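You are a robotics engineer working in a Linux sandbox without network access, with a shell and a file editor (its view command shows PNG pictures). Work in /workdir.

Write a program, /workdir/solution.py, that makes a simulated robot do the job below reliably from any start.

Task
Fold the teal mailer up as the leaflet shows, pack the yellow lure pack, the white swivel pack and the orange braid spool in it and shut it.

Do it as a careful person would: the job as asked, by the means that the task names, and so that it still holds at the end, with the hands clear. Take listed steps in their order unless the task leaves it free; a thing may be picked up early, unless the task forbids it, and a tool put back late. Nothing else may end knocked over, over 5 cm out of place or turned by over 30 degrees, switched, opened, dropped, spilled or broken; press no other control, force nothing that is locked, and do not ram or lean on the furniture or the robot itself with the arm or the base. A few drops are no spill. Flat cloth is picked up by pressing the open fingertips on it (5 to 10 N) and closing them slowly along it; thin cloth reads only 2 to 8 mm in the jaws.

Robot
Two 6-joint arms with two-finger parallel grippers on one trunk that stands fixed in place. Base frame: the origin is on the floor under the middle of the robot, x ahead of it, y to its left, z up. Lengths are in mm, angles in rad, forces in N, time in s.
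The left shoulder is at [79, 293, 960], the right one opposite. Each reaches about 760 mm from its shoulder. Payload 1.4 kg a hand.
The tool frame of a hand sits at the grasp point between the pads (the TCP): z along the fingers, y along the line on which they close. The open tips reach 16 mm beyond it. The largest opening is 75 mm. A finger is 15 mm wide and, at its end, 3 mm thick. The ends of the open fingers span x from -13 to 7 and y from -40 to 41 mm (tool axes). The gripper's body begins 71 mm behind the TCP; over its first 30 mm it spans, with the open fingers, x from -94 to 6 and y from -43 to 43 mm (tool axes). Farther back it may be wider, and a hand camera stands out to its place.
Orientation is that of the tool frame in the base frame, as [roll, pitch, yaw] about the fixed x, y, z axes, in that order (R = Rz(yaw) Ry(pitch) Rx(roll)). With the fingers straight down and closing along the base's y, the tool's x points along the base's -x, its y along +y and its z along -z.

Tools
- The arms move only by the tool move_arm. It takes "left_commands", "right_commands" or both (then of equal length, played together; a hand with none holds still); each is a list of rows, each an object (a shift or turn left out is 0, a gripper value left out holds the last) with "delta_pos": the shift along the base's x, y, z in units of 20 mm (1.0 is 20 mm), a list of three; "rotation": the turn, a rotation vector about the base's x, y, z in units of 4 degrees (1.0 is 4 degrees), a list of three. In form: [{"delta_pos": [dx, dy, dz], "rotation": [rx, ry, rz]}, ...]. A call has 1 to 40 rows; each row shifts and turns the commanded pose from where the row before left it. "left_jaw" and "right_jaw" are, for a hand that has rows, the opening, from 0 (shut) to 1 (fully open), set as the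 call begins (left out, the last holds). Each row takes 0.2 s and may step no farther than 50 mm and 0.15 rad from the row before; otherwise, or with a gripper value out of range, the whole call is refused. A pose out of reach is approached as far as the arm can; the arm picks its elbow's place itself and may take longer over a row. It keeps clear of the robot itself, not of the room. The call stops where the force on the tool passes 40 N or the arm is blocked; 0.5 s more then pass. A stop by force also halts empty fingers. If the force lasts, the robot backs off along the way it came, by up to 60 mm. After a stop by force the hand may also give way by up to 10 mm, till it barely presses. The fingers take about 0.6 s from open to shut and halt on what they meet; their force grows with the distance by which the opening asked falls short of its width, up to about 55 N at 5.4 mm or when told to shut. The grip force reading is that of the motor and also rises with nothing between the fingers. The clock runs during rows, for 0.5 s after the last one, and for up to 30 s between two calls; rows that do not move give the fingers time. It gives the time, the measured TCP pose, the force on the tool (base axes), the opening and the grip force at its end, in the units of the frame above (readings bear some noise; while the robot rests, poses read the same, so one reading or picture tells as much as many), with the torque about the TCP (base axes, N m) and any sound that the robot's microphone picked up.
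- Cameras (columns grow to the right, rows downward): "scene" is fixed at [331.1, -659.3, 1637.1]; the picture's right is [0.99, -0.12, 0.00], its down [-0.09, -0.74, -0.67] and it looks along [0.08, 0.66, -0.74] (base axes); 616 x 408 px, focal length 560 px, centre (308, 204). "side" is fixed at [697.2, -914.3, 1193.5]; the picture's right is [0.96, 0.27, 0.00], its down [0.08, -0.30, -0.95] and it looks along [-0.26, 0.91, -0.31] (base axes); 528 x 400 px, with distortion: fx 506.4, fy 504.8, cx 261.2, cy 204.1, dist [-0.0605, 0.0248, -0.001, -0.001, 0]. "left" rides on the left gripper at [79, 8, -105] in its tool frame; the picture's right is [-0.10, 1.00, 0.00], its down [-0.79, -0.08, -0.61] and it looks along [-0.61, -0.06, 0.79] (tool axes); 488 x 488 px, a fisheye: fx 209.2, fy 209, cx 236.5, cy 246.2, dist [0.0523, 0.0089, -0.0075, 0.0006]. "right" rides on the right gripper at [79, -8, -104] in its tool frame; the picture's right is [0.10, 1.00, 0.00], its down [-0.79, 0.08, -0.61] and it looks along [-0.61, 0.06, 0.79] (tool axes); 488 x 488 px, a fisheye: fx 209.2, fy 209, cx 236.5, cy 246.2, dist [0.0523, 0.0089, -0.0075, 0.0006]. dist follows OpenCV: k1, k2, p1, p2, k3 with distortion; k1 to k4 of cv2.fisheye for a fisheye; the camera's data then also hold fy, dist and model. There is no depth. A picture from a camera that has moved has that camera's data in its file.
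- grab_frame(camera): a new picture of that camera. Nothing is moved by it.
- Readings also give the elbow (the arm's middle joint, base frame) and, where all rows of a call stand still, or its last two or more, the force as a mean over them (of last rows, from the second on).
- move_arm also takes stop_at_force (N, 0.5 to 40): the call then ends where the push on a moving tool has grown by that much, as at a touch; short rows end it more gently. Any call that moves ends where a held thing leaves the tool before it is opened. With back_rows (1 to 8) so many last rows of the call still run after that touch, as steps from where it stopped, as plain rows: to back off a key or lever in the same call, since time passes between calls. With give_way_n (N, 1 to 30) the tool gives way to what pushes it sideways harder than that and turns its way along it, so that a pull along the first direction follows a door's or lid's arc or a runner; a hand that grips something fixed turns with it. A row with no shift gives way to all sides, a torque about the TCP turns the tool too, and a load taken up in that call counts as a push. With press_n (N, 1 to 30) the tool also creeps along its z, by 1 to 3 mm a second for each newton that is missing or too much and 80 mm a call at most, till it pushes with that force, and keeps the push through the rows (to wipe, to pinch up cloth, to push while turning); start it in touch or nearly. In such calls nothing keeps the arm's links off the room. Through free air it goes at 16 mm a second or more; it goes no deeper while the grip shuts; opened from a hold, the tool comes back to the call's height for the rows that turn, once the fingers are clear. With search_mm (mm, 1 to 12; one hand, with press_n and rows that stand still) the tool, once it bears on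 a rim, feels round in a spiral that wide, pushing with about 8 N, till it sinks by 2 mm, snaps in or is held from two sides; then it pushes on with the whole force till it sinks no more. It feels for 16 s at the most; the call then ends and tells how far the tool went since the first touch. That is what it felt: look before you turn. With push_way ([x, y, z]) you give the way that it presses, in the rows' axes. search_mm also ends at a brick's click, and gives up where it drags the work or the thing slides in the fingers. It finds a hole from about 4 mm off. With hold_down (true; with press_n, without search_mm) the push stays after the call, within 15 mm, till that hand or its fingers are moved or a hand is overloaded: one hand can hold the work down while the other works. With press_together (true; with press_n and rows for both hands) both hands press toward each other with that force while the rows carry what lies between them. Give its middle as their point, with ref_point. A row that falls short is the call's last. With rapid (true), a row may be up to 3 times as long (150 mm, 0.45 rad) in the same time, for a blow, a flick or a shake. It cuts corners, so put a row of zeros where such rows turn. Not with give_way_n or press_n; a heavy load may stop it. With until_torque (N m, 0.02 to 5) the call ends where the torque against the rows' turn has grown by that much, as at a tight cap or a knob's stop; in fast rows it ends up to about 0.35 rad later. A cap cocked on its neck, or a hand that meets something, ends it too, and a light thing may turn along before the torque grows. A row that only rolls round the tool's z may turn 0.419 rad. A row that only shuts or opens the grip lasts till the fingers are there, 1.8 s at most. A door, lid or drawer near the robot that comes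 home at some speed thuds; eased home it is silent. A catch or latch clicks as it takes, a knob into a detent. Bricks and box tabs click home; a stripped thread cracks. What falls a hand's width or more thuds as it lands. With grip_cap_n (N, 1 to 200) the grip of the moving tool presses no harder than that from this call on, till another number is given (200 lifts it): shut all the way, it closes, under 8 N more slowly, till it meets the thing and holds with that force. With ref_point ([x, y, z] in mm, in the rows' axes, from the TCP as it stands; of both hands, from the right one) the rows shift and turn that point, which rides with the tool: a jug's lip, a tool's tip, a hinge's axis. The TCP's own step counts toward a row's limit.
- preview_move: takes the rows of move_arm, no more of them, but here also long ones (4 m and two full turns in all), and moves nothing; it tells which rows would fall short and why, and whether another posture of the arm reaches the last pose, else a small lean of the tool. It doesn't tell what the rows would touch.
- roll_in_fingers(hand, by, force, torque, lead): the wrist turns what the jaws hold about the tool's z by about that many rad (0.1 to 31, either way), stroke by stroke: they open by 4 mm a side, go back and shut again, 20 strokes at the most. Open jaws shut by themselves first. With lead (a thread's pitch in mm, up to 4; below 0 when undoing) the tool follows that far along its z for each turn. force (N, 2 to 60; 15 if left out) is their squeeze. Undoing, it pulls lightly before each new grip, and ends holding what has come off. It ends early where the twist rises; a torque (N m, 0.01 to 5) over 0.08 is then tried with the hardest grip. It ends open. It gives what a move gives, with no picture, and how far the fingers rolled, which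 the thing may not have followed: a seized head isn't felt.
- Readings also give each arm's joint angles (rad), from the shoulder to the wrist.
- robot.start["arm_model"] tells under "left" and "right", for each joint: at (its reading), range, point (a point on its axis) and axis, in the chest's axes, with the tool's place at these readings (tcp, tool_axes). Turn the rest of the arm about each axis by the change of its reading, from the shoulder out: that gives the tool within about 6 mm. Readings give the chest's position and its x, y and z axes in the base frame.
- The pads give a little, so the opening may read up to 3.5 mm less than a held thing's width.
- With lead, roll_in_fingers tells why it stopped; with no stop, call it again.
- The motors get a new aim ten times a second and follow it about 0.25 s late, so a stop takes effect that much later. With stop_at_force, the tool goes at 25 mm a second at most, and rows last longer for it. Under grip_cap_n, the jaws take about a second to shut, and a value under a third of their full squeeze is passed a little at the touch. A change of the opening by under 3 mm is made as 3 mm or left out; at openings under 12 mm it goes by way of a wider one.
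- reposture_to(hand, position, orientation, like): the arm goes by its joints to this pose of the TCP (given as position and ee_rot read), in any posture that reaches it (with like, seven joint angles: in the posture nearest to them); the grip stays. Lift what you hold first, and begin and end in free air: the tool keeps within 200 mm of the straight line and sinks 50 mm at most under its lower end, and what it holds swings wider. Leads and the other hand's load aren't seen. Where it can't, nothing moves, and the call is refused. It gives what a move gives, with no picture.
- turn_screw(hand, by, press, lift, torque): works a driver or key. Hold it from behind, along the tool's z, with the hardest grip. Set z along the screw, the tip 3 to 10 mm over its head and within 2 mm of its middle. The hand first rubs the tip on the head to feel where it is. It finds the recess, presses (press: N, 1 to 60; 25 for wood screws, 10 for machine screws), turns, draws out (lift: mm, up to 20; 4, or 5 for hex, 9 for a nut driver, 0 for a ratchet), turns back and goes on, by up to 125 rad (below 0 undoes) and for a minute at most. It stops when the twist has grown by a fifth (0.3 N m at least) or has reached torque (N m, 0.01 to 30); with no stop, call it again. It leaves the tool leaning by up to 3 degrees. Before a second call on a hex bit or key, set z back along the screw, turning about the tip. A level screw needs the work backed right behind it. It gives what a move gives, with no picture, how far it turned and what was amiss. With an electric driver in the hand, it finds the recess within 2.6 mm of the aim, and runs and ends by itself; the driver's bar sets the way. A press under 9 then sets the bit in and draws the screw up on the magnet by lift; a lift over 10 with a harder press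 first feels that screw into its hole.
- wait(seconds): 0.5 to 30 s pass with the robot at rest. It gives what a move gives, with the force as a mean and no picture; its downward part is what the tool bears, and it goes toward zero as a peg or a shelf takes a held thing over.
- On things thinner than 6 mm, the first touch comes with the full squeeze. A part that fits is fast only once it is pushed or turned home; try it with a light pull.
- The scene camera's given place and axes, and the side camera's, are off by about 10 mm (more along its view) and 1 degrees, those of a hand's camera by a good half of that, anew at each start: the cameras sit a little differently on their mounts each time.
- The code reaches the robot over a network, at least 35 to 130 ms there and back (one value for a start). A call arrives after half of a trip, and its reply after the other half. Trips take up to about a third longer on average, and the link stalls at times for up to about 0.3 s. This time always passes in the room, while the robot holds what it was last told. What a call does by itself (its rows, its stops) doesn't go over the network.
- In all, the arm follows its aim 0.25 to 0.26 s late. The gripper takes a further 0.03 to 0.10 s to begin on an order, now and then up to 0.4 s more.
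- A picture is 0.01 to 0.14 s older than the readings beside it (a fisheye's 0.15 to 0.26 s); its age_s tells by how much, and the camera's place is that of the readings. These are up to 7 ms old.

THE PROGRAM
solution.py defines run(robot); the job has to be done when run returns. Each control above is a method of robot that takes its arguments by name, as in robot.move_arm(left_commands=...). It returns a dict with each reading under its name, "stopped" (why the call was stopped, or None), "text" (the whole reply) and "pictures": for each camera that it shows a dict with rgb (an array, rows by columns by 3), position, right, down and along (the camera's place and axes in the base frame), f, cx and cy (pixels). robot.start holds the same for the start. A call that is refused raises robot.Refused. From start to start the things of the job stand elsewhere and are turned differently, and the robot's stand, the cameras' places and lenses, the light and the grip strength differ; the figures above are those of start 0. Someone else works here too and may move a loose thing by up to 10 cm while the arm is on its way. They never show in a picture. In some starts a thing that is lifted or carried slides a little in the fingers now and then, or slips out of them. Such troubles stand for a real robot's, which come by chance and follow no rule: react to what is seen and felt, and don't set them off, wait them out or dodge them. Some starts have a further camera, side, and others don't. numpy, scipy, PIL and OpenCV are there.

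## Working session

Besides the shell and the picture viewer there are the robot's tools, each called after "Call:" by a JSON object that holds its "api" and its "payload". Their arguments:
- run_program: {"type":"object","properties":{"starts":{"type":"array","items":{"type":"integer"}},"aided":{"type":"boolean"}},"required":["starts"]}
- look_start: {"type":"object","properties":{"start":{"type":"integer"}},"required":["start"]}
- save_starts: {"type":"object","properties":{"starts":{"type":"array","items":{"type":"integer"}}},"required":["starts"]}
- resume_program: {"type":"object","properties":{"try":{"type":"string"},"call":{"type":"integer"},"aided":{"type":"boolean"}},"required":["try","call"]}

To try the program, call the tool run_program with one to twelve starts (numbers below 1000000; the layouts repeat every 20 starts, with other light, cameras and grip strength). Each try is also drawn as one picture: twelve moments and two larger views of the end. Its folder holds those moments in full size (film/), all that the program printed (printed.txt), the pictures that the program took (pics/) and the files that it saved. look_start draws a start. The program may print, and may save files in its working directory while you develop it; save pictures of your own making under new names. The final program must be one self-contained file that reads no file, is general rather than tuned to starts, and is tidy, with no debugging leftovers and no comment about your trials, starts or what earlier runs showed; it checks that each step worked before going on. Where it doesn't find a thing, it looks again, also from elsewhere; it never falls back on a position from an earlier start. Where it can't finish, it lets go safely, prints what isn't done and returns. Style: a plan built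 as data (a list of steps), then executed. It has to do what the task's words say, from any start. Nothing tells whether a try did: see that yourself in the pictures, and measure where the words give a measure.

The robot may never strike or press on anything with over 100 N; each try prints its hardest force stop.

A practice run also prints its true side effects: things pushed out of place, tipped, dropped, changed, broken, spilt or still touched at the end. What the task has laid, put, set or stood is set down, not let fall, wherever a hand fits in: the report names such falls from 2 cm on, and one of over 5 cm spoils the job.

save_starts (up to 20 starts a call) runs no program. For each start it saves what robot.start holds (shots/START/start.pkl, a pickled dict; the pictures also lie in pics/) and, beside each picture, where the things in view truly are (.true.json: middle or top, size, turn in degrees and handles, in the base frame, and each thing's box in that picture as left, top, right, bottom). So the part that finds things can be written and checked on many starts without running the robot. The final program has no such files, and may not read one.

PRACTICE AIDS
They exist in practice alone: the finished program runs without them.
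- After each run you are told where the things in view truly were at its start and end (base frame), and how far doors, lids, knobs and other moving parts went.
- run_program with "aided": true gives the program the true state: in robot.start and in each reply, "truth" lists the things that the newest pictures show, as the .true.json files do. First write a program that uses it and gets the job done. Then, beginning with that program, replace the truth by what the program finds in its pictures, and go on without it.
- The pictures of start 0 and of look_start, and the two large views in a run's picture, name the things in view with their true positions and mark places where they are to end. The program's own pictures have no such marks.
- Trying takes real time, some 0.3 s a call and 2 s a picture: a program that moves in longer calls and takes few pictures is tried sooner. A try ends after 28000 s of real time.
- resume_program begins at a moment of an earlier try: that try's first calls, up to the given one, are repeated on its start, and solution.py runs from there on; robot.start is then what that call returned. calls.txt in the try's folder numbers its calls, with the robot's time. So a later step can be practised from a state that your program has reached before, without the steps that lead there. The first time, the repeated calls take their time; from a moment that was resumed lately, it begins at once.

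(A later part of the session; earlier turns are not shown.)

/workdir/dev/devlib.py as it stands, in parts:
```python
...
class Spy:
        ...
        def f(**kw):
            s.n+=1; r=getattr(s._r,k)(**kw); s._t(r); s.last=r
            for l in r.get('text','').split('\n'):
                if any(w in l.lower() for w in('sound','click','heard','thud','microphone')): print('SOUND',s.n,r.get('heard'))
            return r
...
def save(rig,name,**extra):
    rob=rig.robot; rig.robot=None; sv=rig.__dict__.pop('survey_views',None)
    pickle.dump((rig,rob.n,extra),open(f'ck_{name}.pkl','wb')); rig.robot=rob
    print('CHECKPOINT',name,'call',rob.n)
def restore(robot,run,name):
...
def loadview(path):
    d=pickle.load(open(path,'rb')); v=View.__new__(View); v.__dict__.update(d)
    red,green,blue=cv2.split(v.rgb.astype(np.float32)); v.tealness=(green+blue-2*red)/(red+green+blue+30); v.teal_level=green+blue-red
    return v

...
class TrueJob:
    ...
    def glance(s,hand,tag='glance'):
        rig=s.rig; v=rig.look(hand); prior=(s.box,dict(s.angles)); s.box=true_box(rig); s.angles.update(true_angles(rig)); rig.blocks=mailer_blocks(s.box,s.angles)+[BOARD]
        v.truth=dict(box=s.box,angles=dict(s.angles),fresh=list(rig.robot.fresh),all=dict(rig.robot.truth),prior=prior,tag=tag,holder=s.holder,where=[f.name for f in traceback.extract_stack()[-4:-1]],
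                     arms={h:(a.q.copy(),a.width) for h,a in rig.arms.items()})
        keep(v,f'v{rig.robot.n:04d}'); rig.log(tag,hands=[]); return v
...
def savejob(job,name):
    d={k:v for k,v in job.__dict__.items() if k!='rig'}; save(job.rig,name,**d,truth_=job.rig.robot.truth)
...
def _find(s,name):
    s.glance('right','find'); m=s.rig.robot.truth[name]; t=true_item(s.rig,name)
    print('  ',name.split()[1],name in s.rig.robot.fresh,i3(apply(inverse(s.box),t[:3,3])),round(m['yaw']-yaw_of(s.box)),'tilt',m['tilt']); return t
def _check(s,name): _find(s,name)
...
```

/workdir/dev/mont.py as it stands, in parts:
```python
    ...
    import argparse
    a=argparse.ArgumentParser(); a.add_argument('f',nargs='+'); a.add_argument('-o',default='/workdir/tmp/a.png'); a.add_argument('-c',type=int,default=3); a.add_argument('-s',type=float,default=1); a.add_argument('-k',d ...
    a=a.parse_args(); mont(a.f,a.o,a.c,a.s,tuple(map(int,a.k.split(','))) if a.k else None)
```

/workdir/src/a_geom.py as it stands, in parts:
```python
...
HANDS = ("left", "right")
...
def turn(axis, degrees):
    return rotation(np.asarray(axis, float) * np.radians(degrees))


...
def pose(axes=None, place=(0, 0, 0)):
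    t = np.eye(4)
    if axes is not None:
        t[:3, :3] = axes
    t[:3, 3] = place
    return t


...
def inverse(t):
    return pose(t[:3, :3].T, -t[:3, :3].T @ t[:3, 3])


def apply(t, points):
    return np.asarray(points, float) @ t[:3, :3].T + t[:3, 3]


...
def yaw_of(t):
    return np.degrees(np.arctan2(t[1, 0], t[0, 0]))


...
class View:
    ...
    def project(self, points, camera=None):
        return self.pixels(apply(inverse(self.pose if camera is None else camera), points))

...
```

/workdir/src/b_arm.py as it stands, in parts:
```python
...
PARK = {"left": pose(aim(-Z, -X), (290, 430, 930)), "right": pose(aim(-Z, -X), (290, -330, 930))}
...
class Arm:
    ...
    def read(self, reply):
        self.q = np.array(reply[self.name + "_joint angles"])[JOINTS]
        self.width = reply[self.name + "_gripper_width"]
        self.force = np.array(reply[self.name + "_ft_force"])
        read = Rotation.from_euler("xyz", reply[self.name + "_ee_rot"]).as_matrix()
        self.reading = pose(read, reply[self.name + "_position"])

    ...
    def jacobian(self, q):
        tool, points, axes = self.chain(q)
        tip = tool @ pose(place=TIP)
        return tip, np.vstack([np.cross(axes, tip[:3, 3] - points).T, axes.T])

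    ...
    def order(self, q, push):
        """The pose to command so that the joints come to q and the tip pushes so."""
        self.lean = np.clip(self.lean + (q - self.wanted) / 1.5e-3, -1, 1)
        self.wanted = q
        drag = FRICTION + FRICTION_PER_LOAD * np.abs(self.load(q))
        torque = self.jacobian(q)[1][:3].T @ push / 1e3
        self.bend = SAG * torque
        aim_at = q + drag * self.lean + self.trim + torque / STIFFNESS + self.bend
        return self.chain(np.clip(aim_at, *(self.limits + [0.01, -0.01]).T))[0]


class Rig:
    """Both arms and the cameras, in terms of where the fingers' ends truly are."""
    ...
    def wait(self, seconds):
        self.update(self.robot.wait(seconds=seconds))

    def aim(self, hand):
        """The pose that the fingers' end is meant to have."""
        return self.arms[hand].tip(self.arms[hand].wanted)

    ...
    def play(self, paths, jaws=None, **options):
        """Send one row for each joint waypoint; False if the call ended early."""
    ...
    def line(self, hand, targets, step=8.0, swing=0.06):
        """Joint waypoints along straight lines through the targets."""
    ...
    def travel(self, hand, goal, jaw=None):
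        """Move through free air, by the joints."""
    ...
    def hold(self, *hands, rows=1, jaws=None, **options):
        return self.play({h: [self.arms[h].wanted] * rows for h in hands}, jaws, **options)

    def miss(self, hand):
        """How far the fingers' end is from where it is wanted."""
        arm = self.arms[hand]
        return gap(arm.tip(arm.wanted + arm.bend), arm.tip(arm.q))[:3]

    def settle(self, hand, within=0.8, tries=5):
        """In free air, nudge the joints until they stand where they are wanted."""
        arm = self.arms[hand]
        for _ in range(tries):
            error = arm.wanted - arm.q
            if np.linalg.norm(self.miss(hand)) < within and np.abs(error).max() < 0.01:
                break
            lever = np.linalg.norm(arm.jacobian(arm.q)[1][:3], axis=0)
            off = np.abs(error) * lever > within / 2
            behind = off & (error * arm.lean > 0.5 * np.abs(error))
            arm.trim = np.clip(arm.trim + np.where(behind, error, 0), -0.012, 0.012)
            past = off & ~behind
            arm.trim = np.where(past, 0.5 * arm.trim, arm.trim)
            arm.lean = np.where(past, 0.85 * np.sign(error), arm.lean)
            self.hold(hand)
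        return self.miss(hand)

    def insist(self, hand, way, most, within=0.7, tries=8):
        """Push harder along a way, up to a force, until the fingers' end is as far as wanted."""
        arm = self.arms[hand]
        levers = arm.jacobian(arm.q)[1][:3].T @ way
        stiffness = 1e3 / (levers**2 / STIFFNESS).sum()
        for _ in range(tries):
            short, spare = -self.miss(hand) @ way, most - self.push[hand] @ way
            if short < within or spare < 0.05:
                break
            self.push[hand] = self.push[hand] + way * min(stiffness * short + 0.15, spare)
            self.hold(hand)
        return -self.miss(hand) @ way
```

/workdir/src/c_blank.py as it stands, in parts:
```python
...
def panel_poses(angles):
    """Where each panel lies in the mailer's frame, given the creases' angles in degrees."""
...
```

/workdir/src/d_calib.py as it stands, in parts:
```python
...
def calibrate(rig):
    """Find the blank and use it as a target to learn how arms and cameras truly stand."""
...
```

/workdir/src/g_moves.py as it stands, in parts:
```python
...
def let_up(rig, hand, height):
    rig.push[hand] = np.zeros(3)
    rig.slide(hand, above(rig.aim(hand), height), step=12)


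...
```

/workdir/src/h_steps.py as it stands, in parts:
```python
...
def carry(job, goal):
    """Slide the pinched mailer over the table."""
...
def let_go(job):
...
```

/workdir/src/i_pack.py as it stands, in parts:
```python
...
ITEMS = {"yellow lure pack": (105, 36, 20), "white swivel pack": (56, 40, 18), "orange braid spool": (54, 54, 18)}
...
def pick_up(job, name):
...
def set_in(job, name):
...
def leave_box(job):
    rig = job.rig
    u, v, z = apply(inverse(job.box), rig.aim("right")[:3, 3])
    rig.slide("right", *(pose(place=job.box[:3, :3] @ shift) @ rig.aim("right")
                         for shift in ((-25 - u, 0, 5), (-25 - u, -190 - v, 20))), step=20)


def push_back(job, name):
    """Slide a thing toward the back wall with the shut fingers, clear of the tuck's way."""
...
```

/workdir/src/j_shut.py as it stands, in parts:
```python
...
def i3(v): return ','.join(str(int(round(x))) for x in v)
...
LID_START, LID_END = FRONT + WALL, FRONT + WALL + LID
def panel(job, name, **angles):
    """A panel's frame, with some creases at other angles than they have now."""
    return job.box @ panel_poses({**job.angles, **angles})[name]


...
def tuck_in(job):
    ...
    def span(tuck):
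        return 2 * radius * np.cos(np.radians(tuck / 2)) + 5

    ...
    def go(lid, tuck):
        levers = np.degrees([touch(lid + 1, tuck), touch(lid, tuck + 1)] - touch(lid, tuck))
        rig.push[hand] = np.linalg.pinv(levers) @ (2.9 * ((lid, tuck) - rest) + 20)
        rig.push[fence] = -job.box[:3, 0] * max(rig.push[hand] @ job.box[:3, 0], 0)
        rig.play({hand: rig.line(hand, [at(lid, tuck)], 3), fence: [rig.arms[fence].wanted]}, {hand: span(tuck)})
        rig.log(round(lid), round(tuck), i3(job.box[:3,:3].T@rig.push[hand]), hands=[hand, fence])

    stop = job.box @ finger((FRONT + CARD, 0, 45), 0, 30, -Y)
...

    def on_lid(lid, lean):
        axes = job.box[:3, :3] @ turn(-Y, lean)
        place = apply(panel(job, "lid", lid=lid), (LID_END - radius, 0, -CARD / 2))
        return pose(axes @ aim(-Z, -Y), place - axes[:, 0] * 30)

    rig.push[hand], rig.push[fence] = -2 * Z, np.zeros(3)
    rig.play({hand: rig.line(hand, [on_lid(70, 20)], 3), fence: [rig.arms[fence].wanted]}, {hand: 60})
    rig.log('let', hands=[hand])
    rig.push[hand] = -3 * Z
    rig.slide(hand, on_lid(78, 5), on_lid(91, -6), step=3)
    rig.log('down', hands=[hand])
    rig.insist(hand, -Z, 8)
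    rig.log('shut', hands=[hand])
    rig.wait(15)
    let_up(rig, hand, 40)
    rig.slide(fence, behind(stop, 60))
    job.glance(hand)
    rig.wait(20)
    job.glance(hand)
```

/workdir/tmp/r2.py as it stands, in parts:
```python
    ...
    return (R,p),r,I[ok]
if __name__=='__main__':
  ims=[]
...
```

Call:
{"api": "resume_program", "payload": {"try": "058_start8", "call": 779, "aided": true}}

```text
start 8: the program ran to its end; ended at 1354 s after 36 calls; force stops 1, the hardest at 40 N; side effects: order flap is still touched; picture: runs/059_start8/film.png
truly, at the start (base frame, mm): teal mailer middle [347.0, 160.0, 741.0], turned -90.0 degrees; yellow lure pack middle [494.0, -191.0, 762.0], turned -89.0 degrees; teal mailer inside top [351.0, 160.0, 743.0], turned -90.0 degrees; white swivel pack middle [354.0, -203.0, 761.0], turned -89.0 degrees; orange braid spool middle [426.0, -172.0, 761.0], turned -89.0 degrees; teal mailer right inner wall middle [348.0, -27.0, 741.0], turned to 0.0 degrees (shut 90.0, open 0.0); teal mailer front wall middle [264.0, 160.0, 741.0], turned to 0.0 degrees (shut 90.0, open 0.0); teal mailer right wall top middle [348.0, 5.0, 741.0], turned to 0.0 degrees (shut 90.0, open 0.0); order board middle [426.0, -192.0, 746.0], turned -89.0 degrees; teal mailer right front ear middle [266.0, 46.0, 741.0], turned to -0.0 degrees (shut 90.0, open 0.0); teal mailer right outer wall middle [348.0, 37.0, 741.0], turned to -0.0 degrees (shut 90.0, open 0.0); teal mailer back wall middle [430.0, 160.0, 741.0], turned to -0.0 degrees (shut 90.0, open 0.0); teal mailer left front ear middle [265.0, 273.0, 741.0], turned to -0.0 degrees (shut 90.0, open 0.0); teal mailer left outer wall middle [347.0, 282.0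, 741.0], turned to -0.0 degrees (shut 90.0, open 0.0); teal mailer right back ear middle [429.0, 47.0, 741.0], turned to 0.0 degrees (shut 90.0, open 0.0); teal mailer left wall top middle [346.0, 315.0, 741.0], turned to 0.0 degrees (shut 90.0, open 0.0)
truly, at the end (base frame, mm): teal mailer middle [420.0, 81.0, 741.0], turned -179.0 degrees; yellow lure pack middle [414.0, 47.0, 753.0], turned -179.0 degrees; teal mailer inside top [420.0, 77.0, 743.0], turned -179.0 degrees; white swivel pack middle [386.0, 93.0, 752.0], turned -180.0 degrees; orange braid spool middle [453.0, 93.0, 752.0], turned -178.0 degrees; teal mailer tuck flap middle [420.0, 123.0, 864.0], turned to 71.7 degrees (shut 90.0, open 0.0); teal mailer lid middle [421.0, 64.0, 837.0], turned to 42.8 degrees (shut 90.0, open 0.0); teal mailer back wall middle [421.0, 27.0, 771.0], turned to 91.0 degrees (shut 90.0, open 0.0); teal mailer right lid wing middle [340.0, 78.0, 823.0], turned to 94.6 degrees (shut 90.0, open 0.0); teal mailer front wall middle [420.0, 135.0, 770.0], turned to 89.5 degrees (shut 90.0, open 0.0); teal mailer left wall top middle [511.0, 82.0, 800.0], turned to 89.6 degrees (shut 90.0, open 0.0); teal mailer right wall top middle [330.0, 79.0, 799.0], turned to 91.3 degrees (shut 90.0, open 0.0); teal mailer left inner wall middle [507.0, 82.0, 771.0], turned to 89.7 degrees (shut 90.0, open 0.0); teal mailer right back ear middle [331.0, 50.0, 769.0], turned to 89.5 degrees (shut 90.0, open 0.0); teal mailer left outer wall middle [514.0, 82.0, 771.0], turned to 89.5 degrees (shut 90.0, open 0.0); teal mailer right inner wall middle [334.0, 79.0, 771.0], turned to 88.0 degrees (shut 90.0, open 0.0)
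truly, parts that move: teal mailer right inner wall turns from 90 (shut) to 0 (open) degrees: 0 at the start, 0 to 88 on the way, 88 at the end; teal mailer front wall turns from 90 (shut) to 0 (open) degrees: 0 at the start, 0 to 89.9 on the way, 89.5 at the end; teal mailer right wall top turns from 90 (shut) to 0 (open) degrees: 0 at the start, 0 to 91.6 on the way, 91.3 at the end; teal mailer right front ear turns from 90 (shut) to 0 (open) degrees: -0 at the start, -0 to 89.5 on the way, 89.5 at the end; teal mailer right outer wall turns from 90 (shut) to 0 (open) degrees: -0 at the start, -0 to 89.5 on the way, 89.5 at the end; teal mailer back wall turns from 90 (shut) to 0 (open) degrees: -0 at the start, -0 to 91.3 on the way, 91 at the end; teal mailer left front ear turns from 90 (shut) to 0 (open) degrees: -0 at the start, -0 to 89.5 on the way, 89.5 at the end; teal mailer left outer wall turns from 90 (shut) to 0 (open) degrees: -0 at the start, -0 to 89.5 on the way, 89.5 at the end
glance box 421,78,0 -89 B=91 LIW=90 LLW=95 LOW=90 LWT=90 lid=34 RIW=88 RLW=95 ROW=90 RWT=92 tuck=62
45 68 1,0,-1 l -22,1,125 m 1,1,1 w60 f 2,3,2 r 56,0,46 m -2,-1,1 w0 f 1,-2,1 box 421,78,0 -89 F=90 lid=46 tuck=67
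52 78 2,0,-1 l -25,1,108 m 2,0,1 w55 f -1,0,2 r 57,2,47 m -2,1,1 w0 f 3,-1,1 box 420,79,0 -89 lid=52 tuck=79
53 90 3,0,-2 l -23,2,102 m 4,0,2 w51 f -3,1,3 r 56,2,47 m -2,0,1 w0 f 3,-1,1 box 420,79,0 -89 tuck=90
54 102 4,0,-2 l -22,1,95 m 1,1,1 w46 f -2,3,2 r 56,2,47 m -3,0,1 w0 f 4,-2,0 box 420,79,0 -89 lid=55 tuck=100
55 114 5,0,-2 l -18,1,93 m 2,0,1 w41 f -3,3,2 r 56,2,47 m -3,0,1 w0 f 5,-2,2 box 420,79,0 -89 tuck=114
glance box 420,79,0 -89 
59 114 5,0,-2 l -21,0,87 m 3,1,1 w41 f -3,3,1 r 56,1,46 m -3,0,0 w0 f 5,-2,1 box 420,79,0 -89 lid=60
63 114 5,0,-2 l -22,0,84 m 3,1,3 w41 f -4,0,3 r 56,1,46 m -3,0,0 w0 f 5,-1,0 box 420,79,0 -89 lid=62 RFE=90 tuck=115
67 114 5,0,-2 l -23,0,77 m 3,1,1 w41 f -4,0,2 r 56,1,46 m -3,0,0 w0 f 6,-3,1 box 420,79,0 -89 lid=66
glance box 420,79,0 -89 
let l -25,2,84 m 17,2,11 w62 f -1,-1,5 box 420,81,0 -89 lid=50 tuck=99
The arm was stopped: stopped in row 9 (left hand): the force on the tool passed its limit at 40 N (the readings are from after the stop); the commanded pose is now the measured one
down l -20,4,80 m 0,0,0 w59 f 1,2,2 box 420,81,0 -89 lid=61
shut l -20,4,80 m 0,0,0 w59 f 1,2,2 box 420,81,0 -89 
glance box 420,81,0 -89 lid=44 tuck=72
glance box 420,81,0 -89 lid=43
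```

```bash
cd /workdir; python - <<'E'
s=open('src/j_shut.py').read()
a=s.index("    def on_lid(lid, lean):"); b=s.index("    rig.wait(15)\n    let_up(rig, hand, 40)")
s=s[:a]+'''    def on_lid(lid, lean):
        axes = job.box[:3, :3] @ turn(-Y, lean)
        place = apply(panel(job, "lid", lid=lid), (LID_START + 67 + (lid - 67) / 4, 0, -CARD / 2))
        return pose(axes @ aim(-Z, -Y), place - axes[:, 0] * span(114) / 2)

    for lid, lean, forward, down in ((68, 25, 4.5, 3), (71, 19, 2.5, 3.5), (75, 13, 0.5, 4), (82, 4, 0, 4), (91, -6, 0, 4)):
        rig.push[hand], rig.push[fence] = forward * job.box[:3, 0] - down * Z, -forward * job.box[:3, 0]
        rig.play({hand: rig.line(hand, [on_lid(lid, lean)], 3), fence: [rig.arms[fence].wanted]})
        rig.log(lid, hands=[hand])
        if rig.miss(hand)[2] > 9:
            break
    rig.insist(hand, -Z, 8)
    rig.log('shut', hands=[hand])
'''+s[b:]
open('src/j_shut.py','w').write(s)
E
```

```text
(no output)
```

Call:
{"api": "resume_program", "payload": {"try": "058_start8", "call": 779, "aided": true}}

```text
start 8: the program ran to its end; ended at 1354 s after 37 calls; force stops 0; side effects: none; picture: runs/060_start8/film.png
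truly, at the start (base frame, mm): teal mailer middle [347.0, 160.0, 741.0], turned -90.0 degrees; yellow lure pack middle [494.0, -191.0, 762.0], turned -89.0 degrees; teal mailer inside top [351.0, 160.0, 743.0], turned -90.0 degrees; white swivel pack middle [354.0, -203.0, 761.0], turned -89.0 degrees; orange braid spool middle [426.0, -172.0, 761.0], turned -89.0 degrees; teal mailer right inner wall middle [348.0, -27.0, 741.0], turned to 0.0 degrees (shut 90.0, open 0.0); teal mailer front wall middle [264.0, 160.0, 741.0], turned to 0.0 degrees (shut 90.0, open 0.0); teal mailer right wall top middle [348.0, 5.0, 741.0], turned to 0.0 degrees (shut 90.0, open 0.0); order board middle [426.0, -192.0, 746.0], turned -89.0 degrees; teal mailer right front ear middle [266.0, 46.0, 741.0], turned to -0.0 degrees (shut 90.0, open 0.0); teal mailer right outer wall middle [348.0, 37.0, 741.0], turned to -0.0 degrees (shut 90.0, open 0.0); teal mailer back wall middle [430.0, 160.0, 741.0], turned to -0.0 degrees (shut 90.0, open 0.0); teal mailer left front ear middle [265.0, 273.0, 741.0], turned to -0.0 degrees (shut 90.0, open 0.0); teal mailer left outer wall middle [347.0, 282.0, 741.0], turned to -0.0 degrees (shut 90.0, open 0.0); teal mailer right back ear middle [429.0, 47.0, 741.0], turned to 0.0 degrees (shut 90.0, open 0.0); teal mailer left wall top middle [346.0, 315.0, 741.0], turned to 0.0 degrees (shut 90.0, open 0.0)
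truly, at the end (base frame, mm): teal mailer lid middle [422.0, 82.0, 797.0], turned to 91.3 degrees (shut 90.0, open 0.0); teal mailer back wall middle [422.0, 29.0, 771.0], turned to 91.2 degrees (shut 90.0, open 0.0); teal mailer front wall middle [421.0, 137.0, 770.0], turned to 89.2 degrees (shut 90.0, open 0.0); teal mailer tuck flap middle [421.0, 134.0, 769.0], turned to 88.3 degrees (shut 90.0, open 0.0); teal mailer right wall top middle [331.0, 81.0, 799.0], turned to 91.2 degrees (shut 90.0, open 0.0); teal mailer left wall top middle [512.0, 84.0, 800.0], turned to 89.5 degrees (shut 90.0, open 0.0); teal mailer right lid wing middle [341.0, 80.0, 776.0], turned to 94.7 degrees (shut 90.0, open 0.0); teal mailer right inner wall middle [335.0, 81.0, 771.0], turned to 88.1 degrees (shut 90.0, open 0.0); teal mailer left inner wall middle [508.0, 84.0, 771.0], turned to 89.8 degrees (shut 90.0, open 0.0); teal mailer right outer wall middle [328.0, 81.0, 771.0], turned to 89.5 degrees (shut 90.0, open 0.0); teal mailer left outer wall middle [515.0, 84.0, 771.0], turned to 89.5 degrees (shut 90.0, open 0.0); teal mailer right back ear middle [332.0, 51.0, 769.0], turned to 89.5 degrees (shut 90.0, open 0.0); order board middle [426.0, -192.0, 746.0], turned -89.0 degrees; leaflet middle [819.0, 154.0, 873.0], turned -88.0 degrees
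truly, parts that move: teal mailer right inner wall turns from 90 (shut) to 0 (open) degrees: 0 at the start, 0 to 88.1 on the way, 88.1 at the end; teal mailer front wall turns from 90 (shut) to 0 (open) degrees: 0 at the start, 0 to 89.9 on the way, 89.2 at the end; teal mailer right wall top turns from 90 (shut) to 0 (open) degrees: 0 at the start, 0 to 91.5 on the way, 91.2 at the end; teal mailer right front ear turns from 90 (shut) to 0 (open) degrees: -0 at the start, -0 to 89.5 on the way, 89.5 at the end; teal mailer right outer wall turns from 90 (shut) to 0 (open) degrees: -0 at the start, -0 to 89.5 on the way, 89.5 at the end; teal mailer back wall turns from 90 (shut) to 0 (open) degrees: -0 at the start, -0 to 91.3 on the way, 91.2 at the end; teal mailer left front ear turns from 90 (shut) to 0 (open) degrees: -0 at the start, -0 to -0 on the way, -0 at the end; teal mailer left outer wall turns from 90 (shut) to 0 (open) degrees: -0 at the start, -0 to 89.5 on the way, 89.5 at the end
glance box 421,78,0 -89 B=91 LIW=90 LLW=95 LOW=90 LWT=90 lid=34 RIW=88 RLW=95 ROW=90 RWT=92 tuck=62
45 68 1,0,-1 l -22,-2,126 m 1,-2,3 w60 f 1,2,1 r 56,0,46 m -2,0,1 w0 f 2,-2,1 box 421,78,0 -89 F=90 lid=44 tuck=66
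52 78 2,0,-1 l -26,-2,109 m 1,-2,3 w55 f -1,1,2 r 57,1,47 m -2,1,1 w0 f 3,-1,2 box 421,79,0 -89 lid=50 tuck=78
53 90 3,0,-2 l -24,-2,102 m 3,-3,3 w50 f -3,0,2 r 56,1,47 m -3,0,1 w0 f 4,-1,1 box 421,79,0 -89 lid=52 tuck=89
54 102 4,0,-2 l -22,-2,96 m 1,-2,3 w46 f -3,3,2 r 56,1,47 m -3,0,1 w0 f 4,-2,2 box 421,79,0 -89 lid=53 tuck=99
55 114 5,0,-2 l -18,-3,93 m 2,-3,1 w40 f -3,2,2 r 56,1,47 m -3,1,1 w0 f 5,-2,1 box 421,79,0 -89 lid=55 tuck=113
glance box 421,79,0 -89 
59 114 5,0,-2 l -20,-3,90 m 4,-3,3 w40 f -4,2,2 r 56,1,47 m -3,1,1 w0 f 6,-2,1 box 421,79,0 -89 lid=57 tuck=116
63 114 5,0,-2 l -21,-3,86 m 4,-3,5 w40 f -3,-1,4 r 55,1,47 m -3,0,1 w0 f 5,-3,2 box 421,79,0 -89 lid=60
67 114 5,0,-2 l -22,-2,79 m 5,-2,3 w40 f -3,0,4 r 56,0,46 m -3,0,0 w0 f 5,-3,1 box 421,79,0 -89 lid=61 tuck=118
glance box 421,79,0 -89 RFE=90
68 l -17,-1,81 m 11,-2,5 w39 f -4,-2,3 box 421,80,0 -89 lid=59 tuck=126
71 l -19,-1,80 m 11,-1,6 w39 f -1,-3,3 box 421,80,0 -89 lid=60 tuck=123
75 l -24,-1,76 m 9,-2,4 w39 f 0,-3,4 box 421,80,0 -89 lid=67 tuck=118
82 l -29,-1,72 m 7,-1,5 w40 f -1,-4,5 box 421,81,0 -89 lid=74 tuck=111
91 l -29,-1,72 m 8,-1,13 w41 f -3,-2,9 box 421,82,0 -89 lid=76 tuck=100
shut l -32,-1,57 m 6,-1,-2 w38 f -1,0,11 box 422,82,0 -89 lid=91 tuck=88
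glance box 422,82,0 -89 
glance box 422,82,0 -89
```

```bash
cd /workdir; python - <<'E'
s=open('src/b_arm.py').read()
s=s.replace('''        self.wanted = q
        drag =''','''        self.trim = self.trim * np.exp(-np.abs(q - self.wanted) / 0.15)
        self.wanted = q
        drag =''')
a=s.index("    def settle("); b=s.index("    def insist(")
s=s[:a]+'''    def settle(self, hand, within=0.8, tries=5, most=0.012):
        """Nudge the joints, by so many rad at most, until they stand where they are wanted."""
        arm = self.arms[hand]
        for _ in range(tries):
            error = arm.wanted + arm.bend - arm.q
            if np.linalg.norm(self.miss(hand)) < within and np.abs(error).max() < 0.01:
                break
            lever = np.linalg.norm(arm.jacobian(arm.q)[1][:3], axis=0)
            off = np.abs(error) * lever > within / 2
            behind = off & (error * arm.lean > 0.5 * np.abs(error))
            arm.trim = np.clip(arm.trim + np.where(behind, error, 0), -most, most)
            past = off & ~behind
            arm.trim = np.where(past, 0.5 * arm.trim, arm.trim)
            arm.lean = np.where(past, 0.85 * np.sign(error), arm.lean)
            self.hold(hand)
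        return self.miss(hand)

'''+s[b:]
open('src/b_arm.py','w').write(s)
s=open('src/j_shut.py').read()
s=s.replace('''{hand: span(tuck)})
''','''{hand: span(tuck)})
        rig.settle(hand, 1.5, 3, 0.03)
''')
a=s.index("    def on_lid(lid, lean):"); b=s.index("    rig.wait(15)\n    let_up(rig, hand, 40)")
s=s[:a]+'''    def on_lid(lid, lean, width):
        axes = job.box[:3, :3] @ turn(-Y, lean)
        place = apply(panel(job, "lid", lid=lid), (LID_START + 67 + (lid - 67) / 4, 0, -CARD / 2))
        return pose(axes @ aim(-Z, -Y), place - axes[:, 0] * width / 2)

    for lid, lean, forward, down, width in ((69, 25, 3, 3, 40), (73, 17, 1, 3.5, 40), (78, 9, 0, 4, 46),
                                            (84, 1, 0, 4, 50), (91, -6, 0, 4, 50)):
        rig.push[hand], rig.push[fence] = forward * job.box[:3, 0] - down * Z, -forward * job.box[:3, 0]
        rig.play({hand: rig.line(hand, [on_lid(lid, lean, width)], 3), fence: [rig.arms[fence].wanted]}, {hand: width})
        rig.log(lid, hands=[hand])
        if rig.miss(hand)[2] > 9:
            break
    rig.insist(hand, -Z, 8)
    rig.log('shut', hands=[hand])
'''+s[b:]
s=s.replace('''    rig.wait(20)
    job.glance(hand)
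''','')
open('src/j_shut.py','w').write(s)
E
cat > solution.py <<'E'
import sys; sys.path.insert(0,'/workdir/dev')
from devlib import *
def run(robot):
    rig=Rig(Spy(robot)); job=TrueJob(rig); rig.verbose=False
    def step(name,f,*a):
        rig.verbose=name in VERBOSE; f(job,*a); rig.verbose=True; rig.log('==',name,hands=[]); 
        if name: savejob(job,name)
    VERBOSE=('shut',)
    job.box=calibrate(rig); savejob(job,'cal')
    step('laid',lay_out_blank); step('front',start_front_wall); step('started',start_tuck)
    step('back',raise_back_wall); step('walls',raise_front_wall); step('turned',turn_to_front)
    for h in HANDS:
        for w in('front','back'): step('ears' if (h,w)==('right','back') else '',fold_ear,h,w)
    step('right',roll_side,'right'); step('left',roll_side,'left')
    rig.travel('left',PARK['left']); carry(job,PACKING); let_go(job); rig.travel('right',pose(aim(-Z,-X),(420,-170,900)))
    rig.verbose=False
    for n in ITEMS:
        pick_up(job,n); set_in(job,n)
        if 'lure' in n: push_back(job,n)
        leave_box(job)
    savejob(job,'packed')
    step('tuck',fold_tuck); step('',fold_wing,'right'); step('wings',fold_wing,'left'); step('lowered',lower_lid); step('shut',tuck_in)
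E
sed -i "s/    print('  ',name.split()\[1\]/    if s.rig.verbose: print('  ',name.split()[1]/" dev/devlib.py
sed -i "s/    print('CHECKPOINT',name,'call',rob.n)/    print('CK',name,rob.n)/" dev/devlib.py
python - <<'E'
s=open('/workdir/dev/devlib.py').read()
s=s.replace("    if s.rig.verbose: print('  ',name.split()[1],name in s.rig.robot.fresh,i3(apply(inverse(s.box),t[:3,3])),round(m['yaw']-yaw_of(s.box)),'tilt',m['tilt']); return t","    if s.rig.verbose: print('  ',name.split()[1],name in s.rig.robot.fresh,i3(apply(inverse(s.box),t[:3,3])),round(m['yaw']-yaw_of(s.box)),'tilt',m['tilt'])\n    return t")
open('/workdir/dev/devlib.py','w').write(s)
E
tail -8 dev/devlib.py; cat runs/052_start8/solution.py
```

```text
def _snap(s,hand,tag):
    return s.glance(hand,tag)
def _find(s,name):
    s.glance('right','find'); m=s.rig.robot.truth[name]; t=true_item(s.rig,name)
    if s.rig.verbose: print('  ',name.split()[1],name in s.rig.robot.fresh,i3(apply(inverse(s.box),t[:3,3])),round(m['yaw']-yaw_of(s.box)),'tilt',m['tilt'])
    return t
def _check(s,name): _find(s,name)
TrueJob.find=_find; TrueJob.check_grip=_check
import sys; sys.path.insert(0,'/workdir/dev')
from devlib import *
def run(robot):
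    job=loadjob(robot,50,'left'); rig=job.rig
    rig.travel({'left':PARK['left']}); carry(job,PACKING); let_go(job)
    rig.travel({'right':pose(aim(-Z,-X),(420,-170,900))})
    for n in ITEMS:
        pick_up(job,n); set_in(job,n)
        if 'lure' in n: push_back(job,n)
        leave_box(job)
    job.observe('right','side'); savejob(job,'packed')
```

Call:
{"api": "run_program", "payload": {"starts": [3], "aided": true}}

```text
start 3: the program crashed; ended at 626 s after 385 calls; force stops 1, the hardest at 40 N; side effects: none; picture: runs/061_start3/film.png
truly, at the start (base frame, mm): teal mailer middle [395.0, 191.0, 741.0], turned -107.0 degrees; yellow lure pack middle [460.0, -189.0, 762.0], turned -89.0 degrees; teal mailer inside top [399.0, 189.0, 743.0], turned -107.0 degrees; white swivel pack middle [320.0, -201.0, 761.0], turned -89.0 degrees; orange braid spool middle [391.0, -170.0, 761.0], turned -89.0 degrees; order board middle [392.0, -190.0, 746.0], turned -89.0 degrees; teal mailer front wall middle [316.0, 215.0, 741.0], turned to 0.0 degrees (shut 90.0, open 0.0); teal mailer right front ear middle [284.0, 106.0, 741.0], turned to -0.0 degrees (shut 90.0, open 0.0); teal mailer right outer wall middle [360.0, 73.0, 741.0], turned to -0.0 degrees (shut 90.0, open 0.0); teal mailer left front ear middle [351.0, 323.0, 741.0], turned to -0.0 degrees (shut 90.0, open 0.0); teal mailer back wall middle [475.0, 166.0, 741.0], turned to -0.0 degrees (shut 90.0, open 0.0); teal mailer left outer wall middle [431.0, 308.0, 741.0], turned to -0.0 degrees (shut 90.0, open 0.0); teal mailer right wall top middle [350.0, 42.0, 741.0], turned to 0.0 degrees (shut 90.0, open 0.0); teal mailer right back ear middle [440.0, 58.0, 741.0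], turned to 0.0 degrees (shut 90.0, open 0.0); teal mailer left wall top middle [441.0, 339.0, 741.0], turned to 0.0 degrees (shut 90.0, open 0.0); teal mailer left back ear middle [507.0, 275.0, 741.0], turned to 0.0 degrees (shut 90.0, open 0.0)
truly, at the end (base frame, mm): teal mailer middle [387.0, 139.0, 742.0], turned 13.0 degrees; yellow lure pack middle [460.0, -189.0, 762.0], turned -89.0 degrees; teal mailer inside top [386.0, 143.0, 743.0], turned 13.0 degrees; white swivel pack middle [320.0, -201.0, 761.0], turned -89.0 degrees; orange braid spool middle [391.0, -170.0, 761.0], turned -89.0 degrees; teal mailer tuck flap middle [334.0, 373.0, 753.0], turned to 25.8 degrees (shut 90.0, open 0.0); teal mailer lid middle [350.0, 300.0, 742.0], turned to -0.0 degrees (shut 90.0, open 0.0); teal mailer left lid wing middle [250.0, 278.0, 742.0], turned to 0.5 degrees (shut 90.0, open 0.0); order board middle [392.0, -190.0, 746.0], turned -89.0 degrees; teal mailer right lid wing middle [451.0, 323.0, 742.0], turned to 0.2 degrees (shut 90.0, open 0.0); teal mailer back wall middle [368.0, 220.0, 742.0], turned to -0.1 degrees (shut 90.0, open 0.0); teal mailer left back ear middle [258.0, 194.0, 742.0], turned to 0.6 degrees (shut 90.0, open 0.0); teal mailer right back ear middle [480.0, 244.0, 742.0], turned to 0.3 degrees (shut 90.0, open 0.0); teal mailer left outer wall middle [267.0, 112.0, 742.0], turned to 0.7 degrees (shut 90.0, open 0.0); teal mailer left wall top middle [236.0, 105.0, 742.0], turned to -0.0 degrees (shut 90.0, open 0.0); teal mailer right outer wall middle [506.0, 166.0, 742.0], turned to 0.3 degrees (shut 90.0, open 0.0)
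truly, parts that move: teal mailer front wall turns from 90 (shut) to 0 (open) degrees: 0 at the start, 0 to 101.4 on the way, 47.6 at the end; teal mailer right front ear turns from 90 (shut) to 0 (open) degrees: -0 at the start, -0 to -0 on the way, 0 at the end; teal mailer right outer wall turns from 90 (shut) to 0 (open) degrees: -0 at the start, -0 to 0.3 on the way, 0.3 at the end; teal mailer left front ear turns from 90 (shut) to 0 (open) degrees: -0 at the start, -0.1 to -0 on the way, -0.1 at the end; teal mailer back wall turns from 90 (shut) to 0 (open) degrees: -0 at the start, -0.1 to 0.1 on the way, -0.1 at the end; teal mailer left outer wall turns from 90 (shut) to 0 (open) degrees: -0 at the start, -0.1 to 0.9 on the way, 0.7 at the end; teal mailer right wall top turns from 90 (shut) to 0 (open) degrees: 0 at the start, -0.3 to 0 on the way, -0.3 at the end; teal mailer right back ear turns from 90 (shut) to 0 (open) degrees: 0 at the start, 0 to 0.3 on the way, 0.3 at the end
[392.8 196.8 741.4] -16.31 {'left': (16, np.float64(0.78), np.float64(2.52)), 'right': (16, np.float64(0.9), np.float64(2.45))}
[392.8 197.2 741.4] -16.28 {'left': (16, np.float64(0.68), np.float64(1.37)), 'right': (16, np.float64(0.86), np.float64(2.76))}
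CK cal 143
== laid box 375,159,0 105 
CK laid 224
The arm was stopped: stopped in row 1 (left hand): the force on the tool passed its limit at 40 N (the readings are from after the stop); the commanded pose is now the measured one
== front box 376,157,1 105 F=12
CK front 248
== started box 377,157,1 105 
CK started 267
== back box 387,138,0 103 tuck=26
CK back 323
== walls box 387,139,1 103 F=55
CK walls 367
== turned box 387,139,1 103 F=48
CK turned 384
Traceback (most recent call last):
  File "solution.py", line 13, in run
    for w in('front','back'): step('ears' if (h,w)==('right','back') else '',fold_ear,h,w)
                              ~~~~^^^^^^^^^^^^^^^^^^^^^^^^^^^^^^^^^^^^^^^^^^^^^^^^^^^^^^^^
  File "solution.py", line 6, in step
    rig.verbose=name in VERBOSE; f(job,*a); rig.verbose=True; rig.log('==',name,hands=[]);
                                 ~^^^^^^^^
  File "/workdir/src/h_steps.py", line 236, in fold_ear
    hold_for(job, hand, STATIONS[hand])
    ~~~~~~~~^^^^^^^^^^^^^^^^^^^^^^^^^^^
  File "/workdir/src/h_steps.py", line 198, in hold_for
    take_hold(job, holder)
    ~~~~~~~~~^^^^^^^^^^^^^
  File "/workdir/src/h_steps.py", line 152, in take_hold
    rig.travel(hand, above(job.box @ grip, 70), 36)
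    ~~~~~~~~~~^^^^^^^^^^^^^^^^^^^^^^^^^^^^^^^^^^^^^
  File "/workdir/src/b_arm.py", line 313, in travel
    raise Trouble(f"the {hand} hand cannot reach {goal[:3, 3].round()}")
a_geom.Trouble: the right hand cannot reach [453.  98. 844.]
```

```bash
cd /workdir; cat > dev/views.py <<'E'
from devlib import *
def allviews(runs): return [f for r in runs for f in sorted(glob.glob(f'/workdir/runs/{r:03d}_*/v*.view'))]
def tag(f): return f.split('/')[-2][:3]+':'+f.split('/')[-1][1:5]
def byid(s): r,n=s.split(':'); return glob.glob(f'/workdir/runs/{int(r):03d}_*/v{int(n):04d}.view')[0]
def overlay(v,box,ang,s=1,col=(255,0,255),gamma=.75):
    im=cv2.resize((255*(v.rgb/255.)**gamma).astype(np.uint8),None,fx=s,fy=s,interpolation=cv2.INTER_CUBIC)
    if box is not None:
      for n,P in panel_poses(ang).items():
        o=np.array(PANELS[n][3]); o=np.vstack([np.linspace(a,b,8) for a,b in zip(o,np.roll(o,-1,0))])
        px=(v.project(apply(box@P,np.c_[o,np.zeros(len(o))]))+.5)*s-.5
        cv2.polylines(im,[np.round(px*4).astype(np.int32)],True,col,1,cv2.LINE_AA,2)
    return im
def sheet(ims,out='/workdir/tmp/a.png',cols=3):
    h=max(i.shape[0] for i in ims); w=max(i.shape[1] for i in ims); rows=-(-len(ims)//cols); W=np.zeros((rows*h,min(cols,len(ims))*w,3),np.uint8)
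    for k,i in enumerate(ims): W[k//cols*h:k//cols*h+i.shape[0],k%cols*w:k%cols*w+i.shape[1]]=i
    cv2.imwrite(out,W[...,::-1])
def label(im,t): cv2.putText(im,t,(2,12),0,.42,(255,255,0),1,cv2.LINE_AA); return im
if __name__=='__main__':
    if ':' not in sys.argv[1]:
        for f in allviews(map(int,sys.argv[1:])):
            v=loadview(f); t=v.truth; print(tag(f),v.name[0],t.get('tag'),t.get('where',[''])[-2:],end=' | ')
    else:
        s=float(os.environ.get('S',1)); ims=[]
        for a in sys.argv[1:]:
            v=loadview(byid(a)); im=overlay(v,v.truth['box'] if os.environ.get('O') else None,v.truth['angles'],s)
            k=os.environ.get('K','0,0,488,380'); k=[int(int(x)*s) for x in k.split(',')]
            ims.append(label(np.ascontiguousarray(im[k[1]:k[3],k[0]:k[2]]),a))
        sheet(ims,cols=int(os.environ.get('C',3)))
E
cd dev; python views.py 44 48 50 52 55 60 | sed "s/'//g"
```

```text
044:0073 l blank [lay_out_blank, survey_blank] | 044:0082 l blank [lay_out_blank, survey_blank] | 044:0094 l blank [lay_out_blank, survey_blank] | 044:0103 l blank [lay_out_blank, survey_blank] | 044:0115 l blank [lay_out_blank, survey_blank] | 044:0124 l blank [lay_out_blank, survey_blank] | 044:0133 l blank [lay_out_blank, survey_blank] | 044:0135 l glance [start_front_wall, start_flap] | 044:0156 l front edge [start_front_wall, observe] | 044:0158 l glance [start_tuck, start_flap] | 044:0176 l tuck edge [start_tuck, observe] | 048:0179 r glance [run, raise_back_wall] | 048:0183 l glance [run, raise_back_wall] | 048:0210 r glance [run, raise_back_wall] | 048:0237 r glance [run, raise_back_wall] | 048:0242 l glance [run, raise_front_wall] | 048:0247 r glance [run, raise_front_wall] | 048:0283 r glance [run, raise_front_wall] | 048:0288 l glance [turn_to_front, take_hold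] | 048:0303 l side [turn_to_front, observe] | 048:0306 r glance [hold_for, take_hold] | 048:0313 l side [hold_for, observe] | 048:0325 l side [swing_in, observe] | 048:0328 l side [hold_for, observe] | 048:0342 l side [swing_in, observe] | 048:0351 l glance [hold_for, take_hold] | 048:0361 r side [hold_for, observe] | 048:0373 r side [swing_in, observe] | 048:0376 r side [hold_for, observe] | 048:0390 r side [swing_in, observe] | 048:0393 r side [hold_for, observe] | 048:0417 r glance [run, roll_side] | 048:0449 r side [roll_side, observe] | 048:0458 r glance [hold_for, take_hold] | 048:0466 l side [hold_for, observe] | 048:0485 l glance [run, roll_side] | 048:0515 l side [roll_side, observe] | 050:0393 r side [hold_for, observe] | 050:0417 r glance [run, roll_side] | 050:0452 r side [roll_side, observe] | 050:0461 r glance [hold_for, take_hold] | 050:0468 l side [hold_for, observe] | 050:0487 l glance [run, roll_side] | 050:0526 l side [roll_side, observe] | 052:0534 r find [pick_up, _find] | 052:0550 r find [_check, _find] | 052:0552 r glance [run, set_in] | 052:0553 r find [_check, _find] | 052:0568 r find [_check, _find] | 052:0572 r find [set_in, _find] | 052:0573 r find [push_back, _find] | 052:0583 r find [push_back, _find] | 052:0585 r find [pick_up, _find] | 052:0595 r find [_check, _find] | 052:0597 r glance [run, set_in] | 052:0598 r find [_check, _find] | 052:0612 r find [_check, _find] | 052:0616 r find [set_in, _find] | 052:0618 r find [pick_up, _find] | 052:0631 r find [_check, _find] | 052:0633 r glance [run, set_in] | 052:0634 r find [_check, _find] | 052:0650 r find [_check, _find] | 052:0654 r find [set_in, _find] | 052:0657 r side [run, observe] | 055:0686 r side [hold_for, observe] | 055:0709 r side [fold_wing, observe] | 055:0718 r glance [hold_for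, take_hold] | 055:0727 l side [hold_for, observe] | 055:0750 l side [fold_wing, observe] | 055:0756 r glance [run, bear_on_rim] | 055:0777 l glance [run, lower_lid] | 060:0794 l glance [run, tuck_in] | 060:0800 l glance [run, tuck_in] | 060:0804 l glance [run, tuck_in] | 060:0814 l glance [run, tuck_in] | 060:0816 l glance [run, tuck_in] | 
```

```bash
cd /workdir/dev; K=20,0,468,330 python views.py 44:156 44:176 48:179 48:237 48:283 48:288 48:313 48:342 50:452 55:709 60:800 60:816
```

```text
(no output)
```

View /workdir/tmp/a.png

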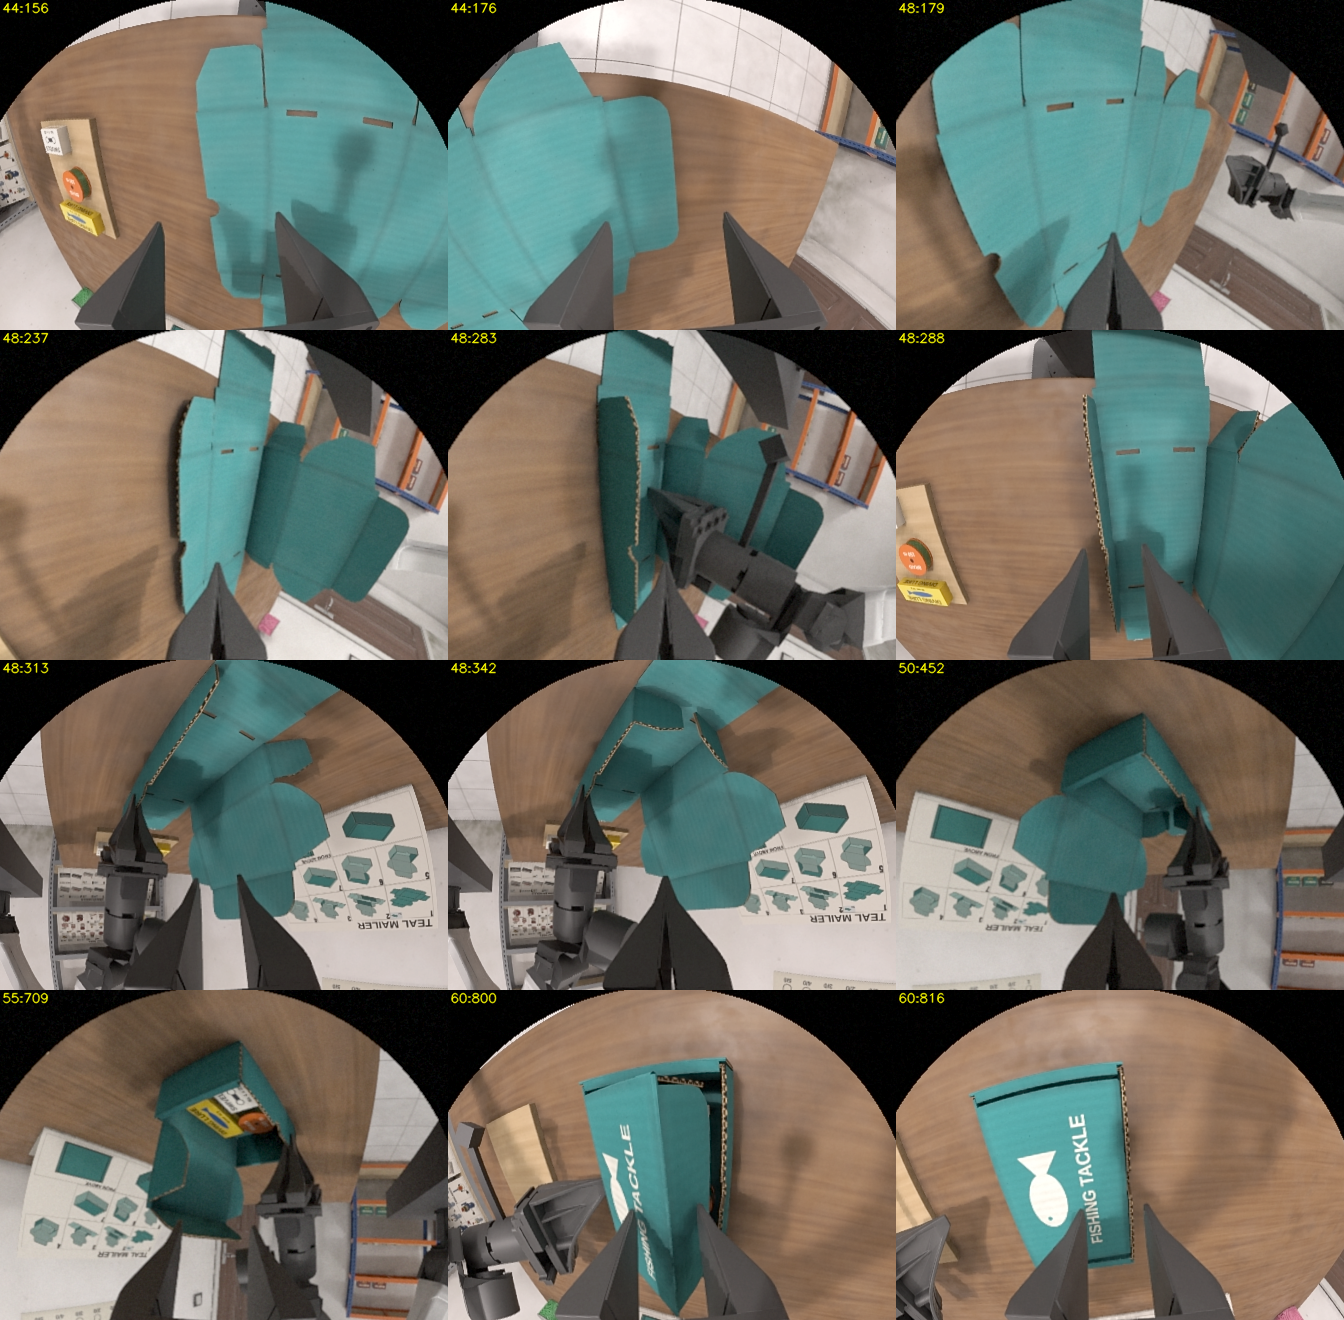

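```bash
cd /workdir/dev; cat > ../tmp/v1.py <<'E'
import sys; sys.path.insert(0,'/workdir/dev')
from views import *
ims=[]
for a,k in (('48:342',(130,10,370,250)),('55:709',(150,40,390,280))):
    v=loadview(byid(a)); s=2
    def crop(im): return np.ascontiguousarray(im[k[1]*s:k[3]*s,k[0]*s:k[2]*s])
    t=cv2.resize(np.clip(128+v.tealness*180,0,255).astype(np.uint8),None,fx=s,fy=s,interpolation=cv2.INTER_CUBIC)
    ims+=[crop(overlay(v,None,None,s,gamma=.6)),crop(overlay(v,v.truth['box'],v.truth['angles'],s,gamma=.6)),crop(np.dstack([t]*3))]
sheet(ims)
E
python ../tmp/v1.py
```

```text
(no output)
```

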